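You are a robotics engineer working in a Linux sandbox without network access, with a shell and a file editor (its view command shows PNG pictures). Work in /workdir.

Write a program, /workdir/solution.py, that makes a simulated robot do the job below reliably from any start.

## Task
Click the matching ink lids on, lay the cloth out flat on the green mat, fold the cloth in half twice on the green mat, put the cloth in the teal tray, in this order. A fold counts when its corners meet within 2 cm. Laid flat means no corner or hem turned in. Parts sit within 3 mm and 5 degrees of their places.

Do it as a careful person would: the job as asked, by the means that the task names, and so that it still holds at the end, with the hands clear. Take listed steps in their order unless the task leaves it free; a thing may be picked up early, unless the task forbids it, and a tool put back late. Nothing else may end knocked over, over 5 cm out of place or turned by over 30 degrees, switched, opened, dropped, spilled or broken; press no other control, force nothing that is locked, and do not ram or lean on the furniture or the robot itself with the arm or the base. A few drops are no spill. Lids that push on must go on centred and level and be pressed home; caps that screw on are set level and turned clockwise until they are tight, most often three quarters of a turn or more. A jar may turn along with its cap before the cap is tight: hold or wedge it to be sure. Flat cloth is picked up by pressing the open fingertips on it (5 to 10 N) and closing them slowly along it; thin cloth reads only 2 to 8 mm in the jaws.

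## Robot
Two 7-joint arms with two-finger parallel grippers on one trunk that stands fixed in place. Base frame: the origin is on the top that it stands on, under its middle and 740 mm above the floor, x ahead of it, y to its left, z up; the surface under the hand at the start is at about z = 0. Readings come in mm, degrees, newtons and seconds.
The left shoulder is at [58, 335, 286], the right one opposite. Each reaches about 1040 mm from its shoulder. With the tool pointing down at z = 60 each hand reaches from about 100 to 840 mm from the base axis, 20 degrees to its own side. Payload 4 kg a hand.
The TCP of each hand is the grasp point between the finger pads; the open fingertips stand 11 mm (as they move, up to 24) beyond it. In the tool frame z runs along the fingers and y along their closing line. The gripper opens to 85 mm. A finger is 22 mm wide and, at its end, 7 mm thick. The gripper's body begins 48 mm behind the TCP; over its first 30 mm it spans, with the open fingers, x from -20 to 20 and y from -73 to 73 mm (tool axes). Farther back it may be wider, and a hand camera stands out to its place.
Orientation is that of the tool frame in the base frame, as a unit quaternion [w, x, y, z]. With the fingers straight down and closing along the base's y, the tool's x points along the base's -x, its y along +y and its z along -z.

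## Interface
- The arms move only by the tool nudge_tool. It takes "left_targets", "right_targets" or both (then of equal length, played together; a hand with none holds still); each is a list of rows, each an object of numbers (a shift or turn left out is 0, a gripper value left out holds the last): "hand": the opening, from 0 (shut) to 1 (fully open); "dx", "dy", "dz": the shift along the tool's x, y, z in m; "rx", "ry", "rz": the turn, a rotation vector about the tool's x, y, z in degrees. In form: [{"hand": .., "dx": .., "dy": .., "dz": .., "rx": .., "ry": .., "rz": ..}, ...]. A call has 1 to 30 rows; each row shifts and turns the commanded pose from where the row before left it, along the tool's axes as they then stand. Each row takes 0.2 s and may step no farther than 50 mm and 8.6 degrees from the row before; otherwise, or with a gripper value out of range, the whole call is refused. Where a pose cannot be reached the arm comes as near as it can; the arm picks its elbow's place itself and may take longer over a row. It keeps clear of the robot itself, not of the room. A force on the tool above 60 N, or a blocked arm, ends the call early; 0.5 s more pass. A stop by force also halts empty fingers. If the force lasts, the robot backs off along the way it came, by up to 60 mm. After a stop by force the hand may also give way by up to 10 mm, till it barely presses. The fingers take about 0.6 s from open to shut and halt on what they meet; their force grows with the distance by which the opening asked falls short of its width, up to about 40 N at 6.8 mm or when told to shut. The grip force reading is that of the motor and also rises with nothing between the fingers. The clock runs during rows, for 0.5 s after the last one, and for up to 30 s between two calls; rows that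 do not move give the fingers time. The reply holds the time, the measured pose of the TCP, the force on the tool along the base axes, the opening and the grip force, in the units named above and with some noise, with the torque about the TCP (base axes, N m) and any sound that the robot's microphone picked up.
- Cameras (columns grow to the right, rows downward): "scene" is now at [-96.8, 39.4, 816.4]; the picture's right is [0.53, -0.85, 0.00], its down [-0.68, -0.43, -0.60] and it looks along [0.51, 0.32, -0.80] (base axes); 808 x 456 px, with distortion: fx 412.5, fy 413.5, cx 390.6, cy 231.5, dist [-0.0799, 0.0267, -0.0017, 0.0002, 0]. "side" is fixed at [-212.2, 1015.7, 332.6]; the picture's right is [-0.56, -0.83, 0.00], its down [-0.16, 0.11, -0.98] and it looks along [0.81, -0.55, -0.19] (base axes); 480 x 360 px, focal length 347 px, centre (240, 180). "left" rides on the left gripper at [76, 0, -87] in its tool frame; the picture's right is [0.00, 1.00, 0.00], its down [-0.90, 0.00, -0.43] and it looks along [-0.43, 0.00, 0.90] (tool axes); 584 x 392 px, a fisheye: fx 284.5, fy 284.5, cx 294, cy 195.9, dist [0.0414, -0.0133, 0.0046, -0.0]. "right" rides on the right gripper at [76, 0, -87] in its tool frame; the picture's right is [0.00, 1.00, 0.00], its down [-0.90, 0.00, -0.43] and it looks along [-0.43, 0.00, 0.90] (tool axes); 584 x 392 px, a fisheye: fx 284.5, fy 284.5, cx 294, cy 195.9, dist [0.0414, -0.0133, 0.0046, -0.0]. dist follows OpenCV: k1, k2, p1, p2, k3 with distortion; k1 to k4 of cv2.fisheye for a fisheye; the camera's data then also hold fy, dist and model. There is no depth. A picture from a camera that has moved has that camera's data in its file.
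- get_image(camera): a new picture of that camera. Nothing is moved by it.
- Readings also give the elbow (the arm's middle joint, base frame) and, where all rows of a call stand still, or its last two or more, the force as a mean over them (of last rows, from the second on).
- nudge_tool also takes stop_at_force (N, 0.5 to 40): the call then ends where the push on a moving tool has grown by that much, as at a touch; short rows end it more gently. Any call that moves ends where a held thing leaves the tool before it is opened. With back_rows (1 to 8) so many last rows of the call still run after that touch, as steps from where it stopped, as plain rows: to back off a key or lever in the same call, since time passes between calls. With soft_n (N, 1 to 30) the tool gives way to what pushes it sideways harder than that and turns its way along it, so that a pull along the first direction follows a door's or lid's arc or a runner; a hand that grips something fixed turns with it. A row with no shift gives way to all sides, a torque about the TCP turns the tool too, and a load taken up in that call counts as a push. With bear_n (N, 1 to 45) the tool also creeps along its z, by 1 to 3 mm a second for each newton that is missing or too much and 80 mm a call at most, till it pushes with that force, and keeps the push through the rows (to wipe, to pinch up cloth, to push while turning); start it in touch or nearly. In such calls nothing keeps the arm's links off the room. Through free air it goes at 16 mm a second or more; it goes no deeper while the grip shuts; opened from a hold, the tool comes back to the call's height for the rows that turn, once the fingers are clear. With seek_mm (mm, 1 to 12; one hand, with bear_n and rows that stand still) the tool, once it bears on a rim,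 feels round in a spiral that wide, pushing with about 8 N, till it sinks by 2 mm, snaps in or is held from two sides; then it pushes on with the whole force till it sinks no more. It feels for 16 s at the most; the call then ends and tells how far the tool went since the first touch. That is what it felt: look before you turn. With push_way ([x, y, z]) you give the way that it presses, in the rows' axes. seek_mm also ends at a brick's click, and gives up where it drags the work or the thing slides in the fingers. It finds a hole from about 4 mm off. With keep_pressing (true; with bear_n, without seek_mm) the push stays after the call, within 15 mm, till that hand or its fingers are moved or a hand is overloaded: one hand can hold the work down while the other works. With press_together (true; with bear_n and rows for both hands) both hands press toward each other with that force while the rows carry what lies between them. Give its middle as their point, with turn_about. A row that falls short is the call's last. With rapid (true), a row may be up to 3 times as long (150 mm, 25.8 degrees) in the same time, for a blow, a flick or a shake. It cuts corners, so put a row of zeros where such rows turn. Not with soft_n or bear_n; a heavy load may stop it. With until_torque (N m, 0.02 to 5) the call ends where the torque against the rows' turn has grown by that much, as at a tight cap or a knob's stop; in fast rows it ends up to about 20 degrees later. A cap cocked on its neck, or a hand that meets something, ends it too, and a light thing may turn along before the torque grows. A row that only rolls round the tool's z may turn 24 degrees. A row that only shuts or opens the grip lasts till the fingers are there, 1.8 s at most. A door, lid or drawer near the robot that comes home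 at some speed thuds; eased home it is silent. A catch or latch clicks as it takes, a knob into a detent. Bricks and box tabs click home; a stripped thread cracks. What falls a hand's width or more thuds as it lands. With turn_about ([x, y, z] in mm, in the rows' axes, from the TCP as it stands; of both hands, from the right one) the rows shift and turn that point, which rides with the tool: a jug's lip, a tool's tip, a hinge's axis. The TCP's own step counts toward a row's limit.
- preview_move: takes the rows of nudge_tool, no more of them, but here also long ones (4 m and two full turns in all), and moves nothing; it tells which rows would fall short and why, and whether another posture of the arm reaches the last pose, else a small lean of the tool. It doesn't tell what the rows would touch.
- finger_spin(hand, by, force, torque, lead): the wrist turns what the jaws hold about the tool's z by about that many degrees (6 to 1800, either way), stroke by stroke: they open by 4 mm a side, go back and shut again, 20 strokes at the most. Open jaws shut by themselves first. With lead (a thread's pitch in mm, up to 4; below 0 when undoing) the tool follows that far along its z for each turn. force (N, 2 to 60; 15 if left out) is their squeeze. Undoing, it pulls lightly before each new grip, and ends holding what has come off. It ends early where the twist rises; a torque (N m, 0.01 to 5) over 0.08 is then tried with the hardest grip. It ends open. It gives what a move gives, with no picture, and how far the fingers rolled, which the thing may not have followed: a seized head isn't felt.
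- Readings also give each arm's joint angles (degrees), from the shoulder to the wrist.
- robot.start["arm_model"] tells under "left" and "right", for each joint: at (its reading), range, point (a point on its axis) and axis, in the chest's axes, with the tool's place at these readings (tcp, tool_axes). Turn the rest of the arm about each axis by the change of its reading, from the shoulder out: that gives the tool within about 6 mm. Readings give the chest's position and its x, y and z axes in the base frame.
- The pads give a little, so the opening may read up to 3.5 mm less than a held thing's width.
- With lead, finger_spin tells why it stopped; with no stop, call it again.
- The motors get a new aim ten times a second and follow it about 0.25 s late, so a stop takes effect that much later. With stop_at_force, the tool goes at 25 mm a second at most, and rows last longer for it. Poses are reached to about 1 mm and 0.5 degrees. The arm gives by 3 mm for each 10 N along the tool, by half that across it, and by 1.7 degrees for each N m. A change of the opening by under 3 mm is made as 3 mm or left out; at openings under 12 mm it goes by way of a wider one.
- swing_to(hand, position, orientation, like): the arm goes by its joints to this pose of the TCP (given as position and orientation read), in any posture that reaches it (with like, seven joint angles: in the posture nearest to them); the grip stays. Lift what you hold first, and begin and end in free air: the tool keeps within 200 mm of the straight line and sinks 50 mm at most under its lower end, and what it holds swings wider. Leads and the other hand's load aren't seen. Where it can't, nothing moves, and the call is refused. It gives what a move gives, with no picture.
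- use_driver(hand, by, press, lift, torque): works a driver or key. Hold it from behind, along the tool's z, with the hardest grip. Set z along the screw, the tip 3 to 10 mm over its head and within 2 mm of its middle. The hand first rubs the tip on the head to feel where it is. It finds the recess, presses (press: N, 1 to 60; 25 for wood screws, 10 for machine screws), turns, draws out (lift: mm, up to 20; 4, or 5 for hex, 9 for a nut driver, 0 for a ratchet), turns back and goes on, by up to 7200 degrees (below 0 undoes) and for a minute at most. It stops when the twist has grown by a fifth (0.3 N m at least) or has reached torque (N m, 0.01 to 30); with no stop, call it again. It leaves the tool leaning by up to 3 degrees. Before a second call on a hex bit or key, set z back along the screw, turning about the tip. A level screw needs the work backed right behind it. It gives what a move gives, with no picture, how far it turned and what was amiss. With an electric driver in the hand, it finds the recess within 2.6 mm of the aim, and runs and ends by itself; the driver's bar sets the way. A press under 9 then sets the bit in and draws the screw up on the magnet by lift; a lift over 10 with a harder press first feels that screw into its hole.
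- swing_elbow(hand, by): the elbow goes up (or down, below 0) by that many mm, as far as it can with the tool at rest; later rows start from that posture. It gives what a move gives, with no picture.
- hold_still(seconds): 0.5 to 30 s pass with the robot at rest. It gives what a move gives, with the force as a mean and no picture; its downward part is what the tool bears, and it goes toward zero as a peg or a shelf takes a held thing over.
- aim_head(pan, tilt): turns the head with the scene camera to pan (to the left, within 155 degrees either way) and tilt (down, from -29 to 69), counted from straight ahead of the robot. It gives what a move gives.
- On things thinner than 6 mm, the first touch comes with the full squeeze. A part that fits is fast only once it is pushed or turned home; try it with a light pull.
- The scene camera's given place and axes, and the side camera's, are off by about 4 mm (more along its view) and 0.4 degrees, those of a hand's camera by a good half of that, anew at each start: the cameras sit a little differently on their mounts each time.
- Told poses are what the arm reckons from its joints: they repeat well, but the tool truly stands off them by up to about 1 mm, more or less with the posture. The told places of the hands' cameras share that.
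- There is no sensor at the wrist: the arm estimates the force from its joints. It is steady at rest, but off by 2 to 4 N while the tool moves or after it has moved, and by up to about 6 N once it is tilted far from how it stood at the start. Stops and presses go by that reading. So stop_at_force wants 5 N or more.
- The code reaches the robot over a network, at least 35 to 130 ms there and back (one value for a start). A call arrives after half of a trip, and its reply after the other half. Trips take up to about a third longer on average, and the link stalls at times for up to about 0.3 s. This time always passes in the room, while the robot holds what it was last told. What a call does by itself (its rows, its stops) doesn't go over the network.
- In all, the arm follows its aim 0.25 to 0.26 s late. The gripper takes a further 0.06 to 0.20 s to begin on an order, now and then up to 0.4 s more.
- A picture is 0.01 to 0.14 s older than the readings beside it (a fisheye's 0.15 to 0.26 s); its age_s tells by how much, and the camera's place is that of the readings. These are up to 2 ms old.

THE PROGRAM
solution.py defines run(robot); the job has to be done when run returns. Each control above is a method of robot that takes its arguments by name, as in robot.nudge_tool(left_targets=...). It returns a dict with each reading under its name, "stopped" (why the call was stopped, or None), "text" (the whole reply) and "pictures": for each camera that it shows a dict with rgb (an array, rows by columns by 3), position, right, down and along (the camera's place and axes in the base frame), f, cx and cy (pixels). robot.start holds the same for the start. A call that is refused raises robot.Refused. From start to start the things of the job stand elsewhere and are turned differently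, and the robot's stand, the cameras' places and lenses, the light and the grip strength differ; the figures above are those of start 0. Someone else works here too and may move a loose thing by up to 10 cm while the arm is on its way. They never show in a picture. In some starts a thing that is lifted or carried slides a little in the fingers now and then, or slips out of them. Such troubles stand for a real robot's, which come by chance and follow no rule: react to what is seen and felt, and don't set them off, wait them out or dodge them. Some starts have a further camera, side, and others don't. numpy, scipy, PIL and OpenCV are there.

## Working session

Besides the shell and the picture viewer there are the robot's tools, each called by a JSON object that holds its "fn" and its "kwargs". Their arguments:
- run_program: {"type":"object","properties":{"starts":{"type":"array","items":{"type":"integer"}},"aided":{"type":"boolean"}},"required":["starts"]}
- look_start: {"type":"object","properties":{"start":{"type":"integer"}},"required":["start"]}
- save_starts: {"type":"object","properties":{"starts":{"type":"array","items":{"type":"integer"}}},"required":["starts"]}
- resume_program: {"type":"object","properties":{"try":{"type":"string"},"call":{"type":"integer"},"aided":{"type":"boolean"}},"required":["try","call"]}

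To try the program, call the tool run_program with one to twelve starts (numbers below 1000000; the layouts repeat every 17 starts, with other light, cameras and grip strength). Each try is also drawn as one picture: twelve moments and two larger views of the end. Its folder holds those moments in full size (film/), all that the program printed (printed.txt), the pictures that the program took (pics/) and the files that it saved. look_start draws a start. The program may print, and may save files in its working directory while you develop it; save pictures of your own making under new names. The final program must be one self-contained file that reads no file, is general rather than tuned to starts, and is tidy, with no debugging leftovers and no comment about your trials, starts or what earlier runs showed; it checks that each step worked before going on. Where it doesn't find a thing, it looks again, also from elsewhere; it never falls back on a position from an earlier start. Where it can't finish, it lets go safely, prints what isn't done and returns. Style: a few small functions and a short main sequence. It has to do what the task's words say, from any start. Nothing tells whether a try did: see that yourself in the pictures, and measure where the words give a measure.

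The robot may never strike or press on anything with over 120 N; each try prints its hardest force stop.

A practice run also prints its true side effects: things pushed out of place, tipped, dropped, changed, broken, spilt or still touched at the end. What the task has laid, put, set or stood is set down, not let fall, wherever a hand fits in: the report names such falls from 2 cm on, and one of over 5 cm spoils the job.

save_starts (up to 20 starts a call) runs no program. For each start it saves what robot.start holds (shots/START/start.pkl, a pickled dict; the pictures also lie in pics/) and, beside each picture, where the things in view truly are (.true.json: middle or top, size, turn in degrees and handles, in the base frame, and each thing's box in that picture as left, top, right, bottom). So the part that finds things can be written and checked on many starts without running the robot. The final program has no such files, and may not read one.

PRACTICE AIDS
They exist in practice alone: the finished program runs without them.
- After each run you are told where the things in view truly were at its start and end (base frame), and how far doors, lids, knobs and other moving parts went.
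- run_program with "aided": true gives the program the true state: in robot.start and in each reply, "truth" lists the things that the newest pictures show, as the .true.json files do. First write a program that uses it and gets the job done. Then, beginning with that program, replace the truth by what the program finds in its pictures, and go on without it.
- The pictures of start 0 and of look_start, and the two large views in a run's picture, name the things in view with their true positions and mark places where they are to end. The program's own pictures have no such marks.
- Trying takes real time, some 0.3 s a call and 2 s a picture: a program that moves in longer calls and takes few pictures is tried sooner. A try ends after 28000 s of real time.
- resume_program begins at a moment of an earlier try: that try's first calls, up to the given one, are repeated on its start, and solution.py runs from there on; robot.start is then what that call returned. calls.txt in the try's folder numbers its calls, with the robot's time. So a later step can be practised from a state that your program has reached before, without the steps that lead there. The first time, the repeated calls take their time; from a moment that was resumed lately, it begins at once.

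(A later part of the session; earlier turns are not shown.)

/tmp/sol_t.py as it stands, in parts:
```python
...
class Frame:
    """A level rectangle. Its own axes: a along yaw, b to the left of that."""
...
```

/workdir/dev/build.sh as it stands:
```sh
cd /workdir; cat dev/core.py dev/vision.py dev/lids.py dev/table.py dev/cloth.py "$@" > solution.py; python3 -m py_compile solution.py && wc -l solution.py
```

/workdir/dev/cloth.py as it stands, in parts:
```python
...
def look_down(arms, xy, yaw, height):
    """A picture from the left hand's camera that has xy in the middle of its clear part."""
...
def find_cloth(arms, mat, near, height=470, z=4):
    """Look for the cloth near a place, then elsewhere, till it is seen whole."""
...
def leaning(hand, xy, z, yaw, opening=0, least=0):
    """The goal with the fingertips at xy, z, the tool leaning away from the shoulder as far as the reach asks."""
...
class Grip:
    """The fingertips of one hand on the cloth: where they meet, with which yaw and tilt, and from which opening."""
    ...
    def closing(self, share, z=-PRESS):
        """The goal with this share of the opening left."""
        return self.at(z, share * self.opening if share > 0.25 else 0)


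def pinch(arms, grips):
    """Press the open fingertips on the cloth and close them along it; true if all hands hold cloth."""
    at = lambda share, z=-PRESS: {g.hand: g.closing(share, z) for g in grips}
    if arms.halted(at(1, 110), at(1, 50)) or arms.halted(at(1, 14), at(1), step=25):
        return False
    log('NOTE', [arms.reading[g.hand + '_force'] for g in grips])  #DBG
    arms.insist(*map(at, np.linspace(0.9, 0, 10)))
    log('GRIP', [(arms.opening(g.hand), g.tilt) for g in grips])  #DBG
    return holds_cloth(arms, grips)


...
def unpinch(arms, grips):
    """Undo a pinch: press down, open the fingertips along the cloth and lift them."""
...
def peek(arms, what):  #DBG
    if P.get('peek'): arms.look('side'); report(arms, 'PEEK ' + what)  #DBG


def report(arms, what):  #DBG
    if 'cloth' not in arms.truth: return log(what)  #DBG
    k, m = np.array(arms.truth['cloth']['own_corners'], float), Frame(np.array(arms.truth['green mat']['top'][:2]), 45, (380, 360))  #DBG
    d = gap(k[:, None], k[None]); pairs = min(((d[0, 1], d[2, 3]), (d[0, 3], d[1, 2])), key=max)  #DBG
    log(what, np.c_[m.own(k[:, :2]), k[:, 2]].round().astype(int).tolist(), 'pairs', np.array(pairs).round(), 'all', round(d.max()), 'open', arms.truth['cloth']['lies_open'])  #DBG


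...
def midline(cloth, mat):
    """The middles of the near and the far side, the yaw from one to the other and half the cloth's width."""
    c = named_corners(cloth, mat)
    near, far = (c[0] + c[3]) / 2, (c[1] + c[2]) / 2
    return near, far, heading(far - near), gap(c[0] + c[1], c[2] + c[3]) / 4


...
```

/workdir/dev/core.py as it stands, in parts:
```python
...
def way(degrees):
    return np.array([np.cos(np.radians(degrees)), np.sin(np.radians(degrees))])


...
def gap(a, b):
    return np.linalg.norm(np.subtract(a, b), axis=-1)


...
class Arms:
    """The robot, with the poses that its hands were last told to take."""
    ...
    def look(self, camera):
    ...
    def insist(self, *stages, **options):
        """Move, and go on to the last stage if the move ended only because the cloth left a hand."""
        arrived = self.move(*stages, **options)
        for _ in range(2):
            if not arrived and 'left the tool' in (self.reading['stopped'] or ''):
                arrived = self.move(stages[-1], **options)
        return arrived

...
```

```bash
cd /workdir; cat > dev/w2.py <<'EOF'


P = dict(peek=True, in1R=20, in1L=14)
def fold_first(arms, mat, cloth):
    near, far, yaw, half = midline(cloth, mat)
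    grips = [Grip(R, near + P['in1R'] * way(yaw), yaw), Grip(L, far - P['in1L'] * way(yaw), yaw)]
    span, drop, end = gap(grips[0].xy, grips[1].xy), half - 25, 37 - mat.size[0] / 2

    def at(a, z, turn=90, least=0, opening=0, b=0):
        bar = mat.yaw + turn
        return {hand: leaning(hand, mat.at(a, b) + side * span / 2 * way(bar), z, bar, opening, least)
                for hand, side in ((R, -1), (L, 1))}

    if not pinch(arms, grips):
        return unpinch(arms, grips)
    peek(arms, 'pinched')
    arms.insist({g.hand: g.at(drop + 35) for g in grips}, step=30)
    peek(arms, 'up')
    arms.insist(at(-30, drop + 35, 30), at(-30, drop + 35, 60), at(end + drop + 22, drop + 25), step=30)
    peek(arms, 'hang1')  #DBG
    arms.insist(at(end + drop + 15, drop + 8), at(end + drop - 25, drop - 10), at(end + 45, 50, least=30),
                at(end + 10, 16, least=45), at(end, 8, least=45), step=16)
    peek(arms, 'down')
    b = 248 - 14 - span / 2
    arms.insist(at(end, 10, least=45, b=b), step=15)
    peek(arms, 'slid')
    arms.insist(at(end, 8, least=45, opening=18, b=b))
    arms.insist(at(end - 22, 30, least=45, opening=18, b=b), at(end - 22, 120, least=30, opening=18, b=b), step=15)

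def run(robot):
    global PRESS
    arms = Arms(robot); arms.look('scene')
    mat = Frame(np.array(arms.truth['green mat']['top'][:2]), 45, (380, 360))
    cloth = find_cloth(arms, mat, mat.middle)
    report(arms, 'STAGE')
    PRESS = 14
    Grip.closing.__defaults__ = (-14,)
    fold_first(arms, mat, cloth)
    look_down(arms, mat.at(-90, 110), mat.yaw, 400)
    report(arms, 'STAGE STRIP'); arms.look('side')
EOF
sed -i 's/    at = lambda share, z=-PRESS: {g.hand: g.closing(share, z) for g in grips}/    at = lambda share, z=-PRESS: {g.hand: g.closing(share, z) for g in grips}/' dev/cloth.py; bash dev/build.sh dev/w2.py
```

```text
1155 solution.py
```

{"fn": "resume_program", "kwargs": {"try": "057_start8", "call": 43, "aided": true}}

```text
start 8: the program ran to its end; ended at 147 s after 20 calls; force stops 0; side effects: none; picture: runs/083_start8/film.png
truly, at the start (base frame, mm): ink pad block middle [417.0, 302.0, 13.0], turned -133.0 degrees; red ink pad lid middle [298.0, 323.0, 8.0], turned 101.0 degrees; green ink pad lid middle [417.0, 412.0, 8.0], turned 107.0 degrees; blue ink pad lid middle [339.0, 392.0, 8.0], turned -154.0 degrees; cloth middle [592.0, 162.0, 18.0], its own corners [[632.0, 98.0, 1.0], [537.0, 74.0, 1.0], [471.0, 209.0, 1.0], [685.0, 295.0, 20.0]], 32% lying open; green mat top [677.0, 500.0, 2.0], turned -135.0 degrees; cloth tray top [893.0, 745.0, 4.0], turned -135.0 degrees
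truly, at the end (base frame, mm): ink pad block middle [417.0, 302.0, 13.0], turned -133.0 degrees; red ink pad lid middle [298.0, 323.0, 8.0], turned 101.0 degrees; green ink pad lid middle [417.0, 412.0, 8.0], turned 107.0 degrees; blue ink pad lid middle [339.0, 392.0, 8.0], turned -154.0 degrees; cloth middle [578.0, 496.0, 4.0], its own corners [[576.0, 656.0, 4.0], [706.0, 414.0, 9.0], [705.0, 401.0, 4.0], [583.0, 648.0, 4.0]], 52% lying open; green mat top [677.0, 500.0, 2.0], turned -135.0 degrees; cloth tray top [893.0, 745.0, 4.0], turned -135.0 degrees
```

```bash
cd /workdir; python3 dev/seq.py 300 083; tail -3 runs/083_start8/calls.txt
```

```text
STAGE [[109,-154,3],[-159,-153,7],[-165,159,3],[109,163,3]] pairs [268.0,274.0] all 416 open 1.0
NOTE [[-2.0,-6.4,15.0],[-6.4,-2.1,21.4]]
GRIP [(2.0,(34.0)),(2.3,(2.0))]
PEEK pinched [[119,-137,3],[-157,-139,7],[-161,138,3],[114,141,3]] pairs [276.0,274.0] all 392 open 0.9
PEEK up [[112,-11,27],[-160,-6,28],[-165,-4,32],[107,-7,29]] pairs [6.0,7.0] all 277 open 0.1
PEEK hang1 [[11,122,14],[13,-148,34],[-11,-150,27],[8,122,15]] pairs [2.0,25.0] all 273 open 0.1
PEEK down [[-13,130,5],[-17,-144,10],[-25,-151,5],[-12,124,4]] pairs [6.0,12.0] all 282 open 0.5
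PEEK slid [[40,182,5],[-41,-82,8],[-50,-90,4],[37,172,4]] pairs [11.0,13.0] all 287 open 0.5
STAGE STRIP [[39,182,4],[-40,-81,9],[-50,-90,4],[38,171,4]] pairs [11.0,14.0] all 286 open 0.5
61 146.6 s nudge_tool
62 146.6 s get_image
63 146.9 s get_image
```

View /tmp/a.png

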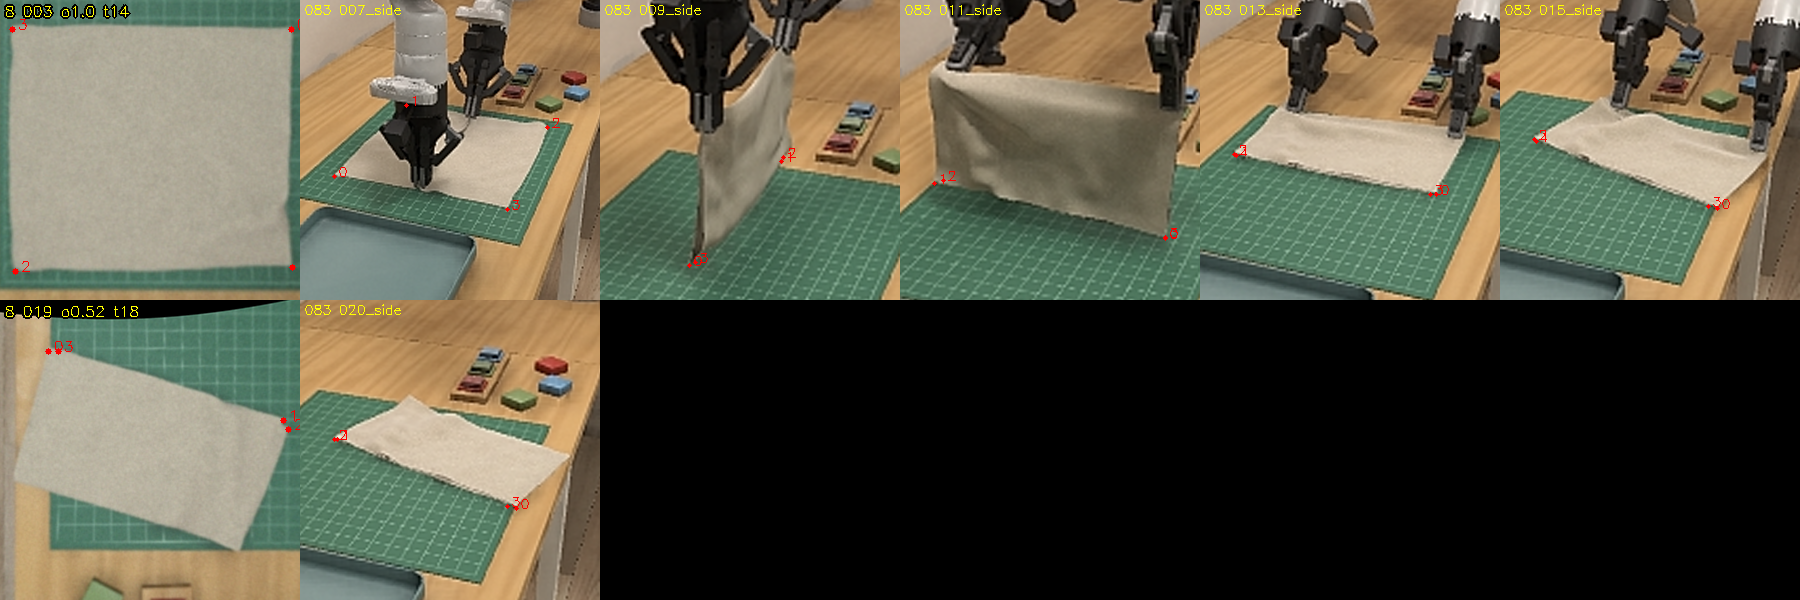

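```bash
cd /workdir; ls dev; wc -l dev/core.py dev/vision.py dev/lids.py dev/table.py dev/cloth.py dev/m2.py; cat dev/core.py
```

```text
build.sh
cloth.py
cloth_037.py
cloth_038.py
cloth_057.py
colstat.py
core.py
crop.py
e1.py
e2.py
e3.py
e4.py
e5.py
e6.py
e7.py
e8.py
e8b.py
e9.py
fake.py
geo.py
grid.py
hand.py
held.py
last.sh
lastlooks.sh
lib.py
lids.py
load.py
m1.py
m2.py
padgeo.py
seq.py
sheet.py
showmask.py
stage.py
story.py
table.py
tcal.py
tips.py
tlid.py
tmask.py
top.py
trim.py
ttable.py
tv.py
vision.py
w1.py
w2.py
x0.py
x1.py
x10.py
x11.py
x2.py
x3.py
x4.py
x5.py
x6.py
x7.py
x8.py
x9.py
y1.py
y2.py
y3.py
y4.py
y5.py
y6.py
y7.py
y8.py
y9.py
z1.py
z2.py
z3.py
z4.py
z5.py
z6.py
z7.py
z8.py
z9.py
zc.py
zoom.py
  205 dev/core.py
   87 dev/vision.py
  233 dev/lids.py
   97 dev/table.py
  493 dev/cloth.py
   32 dev/m2.py
 1147 total
import pickle  #DBG
import time  #DBG
from itertools import combinations, product

import cv2
import numpy as np
from scipy import ndimage, optimize
from scipy.spatial.transform import Rotation

_log = open('log.txt', 'w')  #DBG
def log(*a): _log.write(' '.join(str(np.round(v, 1).tolist() if isinstance(v, (np.ndarray, float)) else v) for v in a) + '\n'); _log.flush()  #DBG

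L, R = 'left', 'right'
SHOULDER = {L: np.array([58., 335., 286.]), R: np.array([58., -335., 286.])}
WRIST_BACK = 310            # from the TCP to the wrist, mm
UPPER_ARM, FOREARM = 420, 314
REACH = (256, 720)          # usable distance of the wrist from the shoulder, mm
FINGERTIP = 24              # how far the shut fingertips stand beyond the TCP, mm


class Trouble(Exception):
    """A step did not go as it should."""


# ---------------------------------------------------------------- geometry

def unit(v):
    return np.asarray(v, float) / np.linalg.norm(v)


def way(degrees):
    return np.array([np.cos(np.radians(degrees)), np.sin(np.radians(degrees))])


def heading(v):
    return np.degrees(np.arctan2(v[1], v[0]))


def wrap(angle, period=360):
    return (angle + period / 2) % period - period / 2


def gap(a, b):
    return np.linalg.norm(np.subtract(a, b), axis=-1)


def attitude(yaw, tilt, roll=0.0):
    """Fingers down with the camera on the side yaw; tilt leans the fingertips to that side, roll to its left."""
    return Rotation.from_euler('ZYX', [yaw, -tilt, 180 + roll], degrees=True)


def pose(xy, z, yaw, tilt=0.0, roll=0.0, beyond=FINGERTIP):
    """The pose (x, y, z, yaw, tilt, roll) whose point so far beyond the TCP lies at xy, z."""
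    tcp = np.array([*xy, z]) - attitude(yaw, tilt, roll).apply([0, 0, beyond])
    return np.array([*tcp, yaw, tilt, roll])


def wrist(hand, p):
    """Where the wrist is in pose p, seen from the shoulder."""
    return p[:3] - attitude(*p[3:]).apply([0, 0, WRIST_BACK]) - SHOULDER[hand]


def elbow_circle(w):
    """The middle of the circle on which the elbow lies for a wrist at w, and the way to its top."""
    along = (w @ w + UPPER_ARM ** 2 - FOREARM ** 2) / (2 * w @ w) * w
    return along, unit([0, 0, 1] - w[2] * w / (w @ w)) * np.sqrt(max(UPPER_ARM ** 2 - along @ along, 1))


def reaches(hand, p):
    """Whether the arm can take pose p with its elbow up and its wrist not bent too far."""
    w = wrist(hand, p)
    bend = unit(w - sum(elbow_circle(w))) @ attitude(*p[3:]).apply([0, 0, 1])
    return REACH[0] <= np.linalg.norm(w) <= REACH[1] and abs(wrap(p[3] - heading(w))) < 135 and bend > -0.2


def unwound(hand, p):
    """The same pose, its yaw counted so that the last joint stays within its range."""
    outward = heading(wrist(hand, p))
    return np.array([*p[:3], outward + wrap(p[3] - outward), *p[4:]])


def kept_in_reach(hand, p):
    """Pose p, shifted level towards or away from the shoulder if the arm can't get there."""
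    w = wrist(hand, p)
    span = np.clip(np.linalg.norm(w), REACH[0] - 2, REACH[1] + 6)
    level = unit(w[:2]) * np.sqrt(max(span ** 2 - w[2] ** 2, 1))
    return p + np.r_[level - w[:2], 0, 0, 0, 0]


def row(a, b, opening):
    """The row of nudge_tool that leads from pose a to pose b."""
    back = attitude(*a[3:]).inv()
    values = [*back.apply((b - a)[:3]) / 1000, *(back * attitude(*b[3:])).as_rotvec(degrees=True)]
    step = dict(zip(('dx', 'dy', 'dz', 'rx', 'ry', 'rz'), map(float, values)))
    return step if opening is None else {**step, 'hand': float(opening) / 85}


# ---------------------------------------------------------------- the arms

class Arms:
    """The robot, with the poses that its hands were last told to take."""

    def __init__(self, robot):
        self.robot = robot
        self.reading = robot.start
        self.aim = {hand: self.pose(hand) for hand in SHOULDER}
        self.heard = ''
        self.n = 0  #DBG
        self.truth = {t['name']: t for t in robot.start.get('truth', [])}  #DBG
        self.rng = np.random.default_rng(int(abs(robot.start['left_position'][0] * 1000 + robot.start['right_position'][2] * 10 + robot.start['left_position'][1] * 77)))  #DBG

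    def pose(self, hand):
        w, x, y, z = self.reading[hand + '_orientation']
        yaw, pitch, roll = Rotation.from_quat([x, y, z, w]).as_euler('ZYX', degrees=True)
        return unwound(hand, np.array([*self.reading[hand + '_position'], yaw, -pitch, wrap(roll - 180)]))

    def tip(self, hand):
        p = self.pose(hand)
        return p[:3] + attitude(*p[3:]).apply([0, 0, FINGERTIP])

    def opening(self, hand):
        return self.reading[hand + '_grip_width']

    def look(self, camera):
        reply = self.robot.get_image(camera=camera)  #DBG
        self.n += 1  #DBG
        self.truth.update({t['name']: t for t in reply.get('truth', [])})  #DBG
        c = self.truth.get('cloth', {})  #DBG
        log(f'[{self.n}] picture {camera}', c.get('own_corners'), c.get('lies_open'), c.get('top_z'))  #DBG
        pickle.dump((reply['pictures'][camera], self.truth, {k: v for k, v in self.reading.items() if k not in ('pictures', 'truth', 'arm_model')}), open(f'look{self.n:03d}_{camera}.pkl', 'wb'))  #DBG
        return reply['pictures'][camera]  #DBG
        return self.robot.get_image(camera=camera)['pictures'][camera]

    def nudge(self, rows, **options):
        self.reading = self.robot.nudge_tool(**{hand + '_targets': rows[hand] for hand in rows}, **options)
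        self.heard += ''.join(line for line in self.reading['text'].splitlines() if line.startswith('heard'))
        self.n += 1  #DBG
        r = self.reading  #DBG
        log(f"[{self.n}] t={r['time_s']}", *[f"{h[0]} n={len(rows[h])} p={np.round(self.pose(h), 1).tolist()} F={r[h + '_force']} w={r[h + '_grip_width']} gf={r[h + '_finger_force']}" for h in rows], [l[:170] for l in r['text'].split('\n') if not l.startswith(('left_', 'right_', 'left joints', 'right joints', 'time_s', 'chest', 'head'))] or '')  #DBG

    def move(self, *stages, step=45.0, **options):
        """Pass through the stages, each {hand: pose or (pose, opening)}; true if the hands arrived."""
        rows = {hand: [] for hand in stages[0]}
        for stage in stages:
            goals = {hand: goal if isinstance(goal, tuple) else (goal, None) for hand, goal in stage.items()}
            for poses in self._path({hand: unwound(hand, p) for hand, (p, _) in goals.items()}, step):
                for hand, p in poses.items():
                    rows[hand].append(row(self.aim[hand], p, goals[hand][1]))
                    self.aim[hand] = p
        for first in range(0, len(rows[hand]), 30):
            self.nudge({hand: rows[hand][first:first + 30] for hand in rows}, **options)
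            if self.reading['stopped']:
                break
        astray = [hand for hand in rows if self.reading['stopped'] or self._astray(hand)]
        for hand in astray:
            log('   resync', hand, self.pose(hand) - self.aim[hand])  #DBG
            self.aim[hand] = self.pose(hand)
        return not astray

    def go(self, hand, *goals, **options):
        return self.move(*({hand: goal} for goal in goals), **options)

    def halted(self, *stages, **options):
        """Move; true if something stopped the move."""
        self.move(*stages, **options)
        return bool(self.reading['stopped'])

    def insist(self, *stages, **options):
        """Move, and go on to the last stage if the move ended only because the cloth left a hand."""
        arrived = self.move(*stages, **options)
        for _ in range(2):
            if not arrived and 'left the tool' in (self.reading['stopped'] or ''):
                arrived = self.move(stages[-1], **options)
        return arrived

    def ease(self, hand):
        """Take the push off a hand that bears on something, leaving it where it is."""
        push = max(self.reading[hand + '_force'][2] - 3, 0)
        self.aim[hand] = self.pose(hand) - [0, 0, 0.3 * push, 0, 0, 0]
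        self.go(hand, self.pose(hand))
        self.aim[hand] = self.pose(hand)

    def raise_elbows(self):
        """Bring back up an elbow that has swung out sideways, where it could meet the room."""
        for hand in SHOULDER:
            middle, top = elbow_circle(wrist(hand, self.pose(hand)))
            elbow = self.reading[hand + '_elbow'] - SHOULDER[hand] - middle
            if unit(elbow) @ unit(top) < 0.9:
                self.reading = self.robot.swing_elbow(hand=hand, by=float(max(top[2] - elbow[2], 10)))
                self.n += 1  #DBG
                log(f'[{self.n}] ELBOW', hand, elbow, top, self.reading[hand + '_elbow'] - SHOULDER[hand] - middle, self.reading[hand + '_joint angles'], self.reading['text'][-300:].replace('\n', ' '))  #DBG

    def _astray(self, hand):
        give = 3 + 1.5 * max(np.linalg.norm(self.reading[hand + '_force']) - 1, 0)
        return np.abs(self.pose(hand) - self.aim[hand]).max() > give

    def _path(self, goals, step):
        """Evenly spaced poses from the present aims to the goals, none too far from the one before."""
        for count in range(1, 400):
            path = [{hand: kept_in_reach(hand, self.aim[hand] + (goal - self.aim[hand]) * t)
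                     for hand, goal in goals.items()} for t in np.linspace(0, 1, count + 1)[1:]]
            moves = np.diff([[self.aim[hand] for hand in goals]] + [list(p.values()) for p in path], axis=0)
            if np.linalg.norm(moves[..., :3], axis=-1).max() <= step and np.linalg.norm(moves[..., 3:], axis=-1).max() <= 8:
                return path
        raise Trouble('no way to that pose')
```

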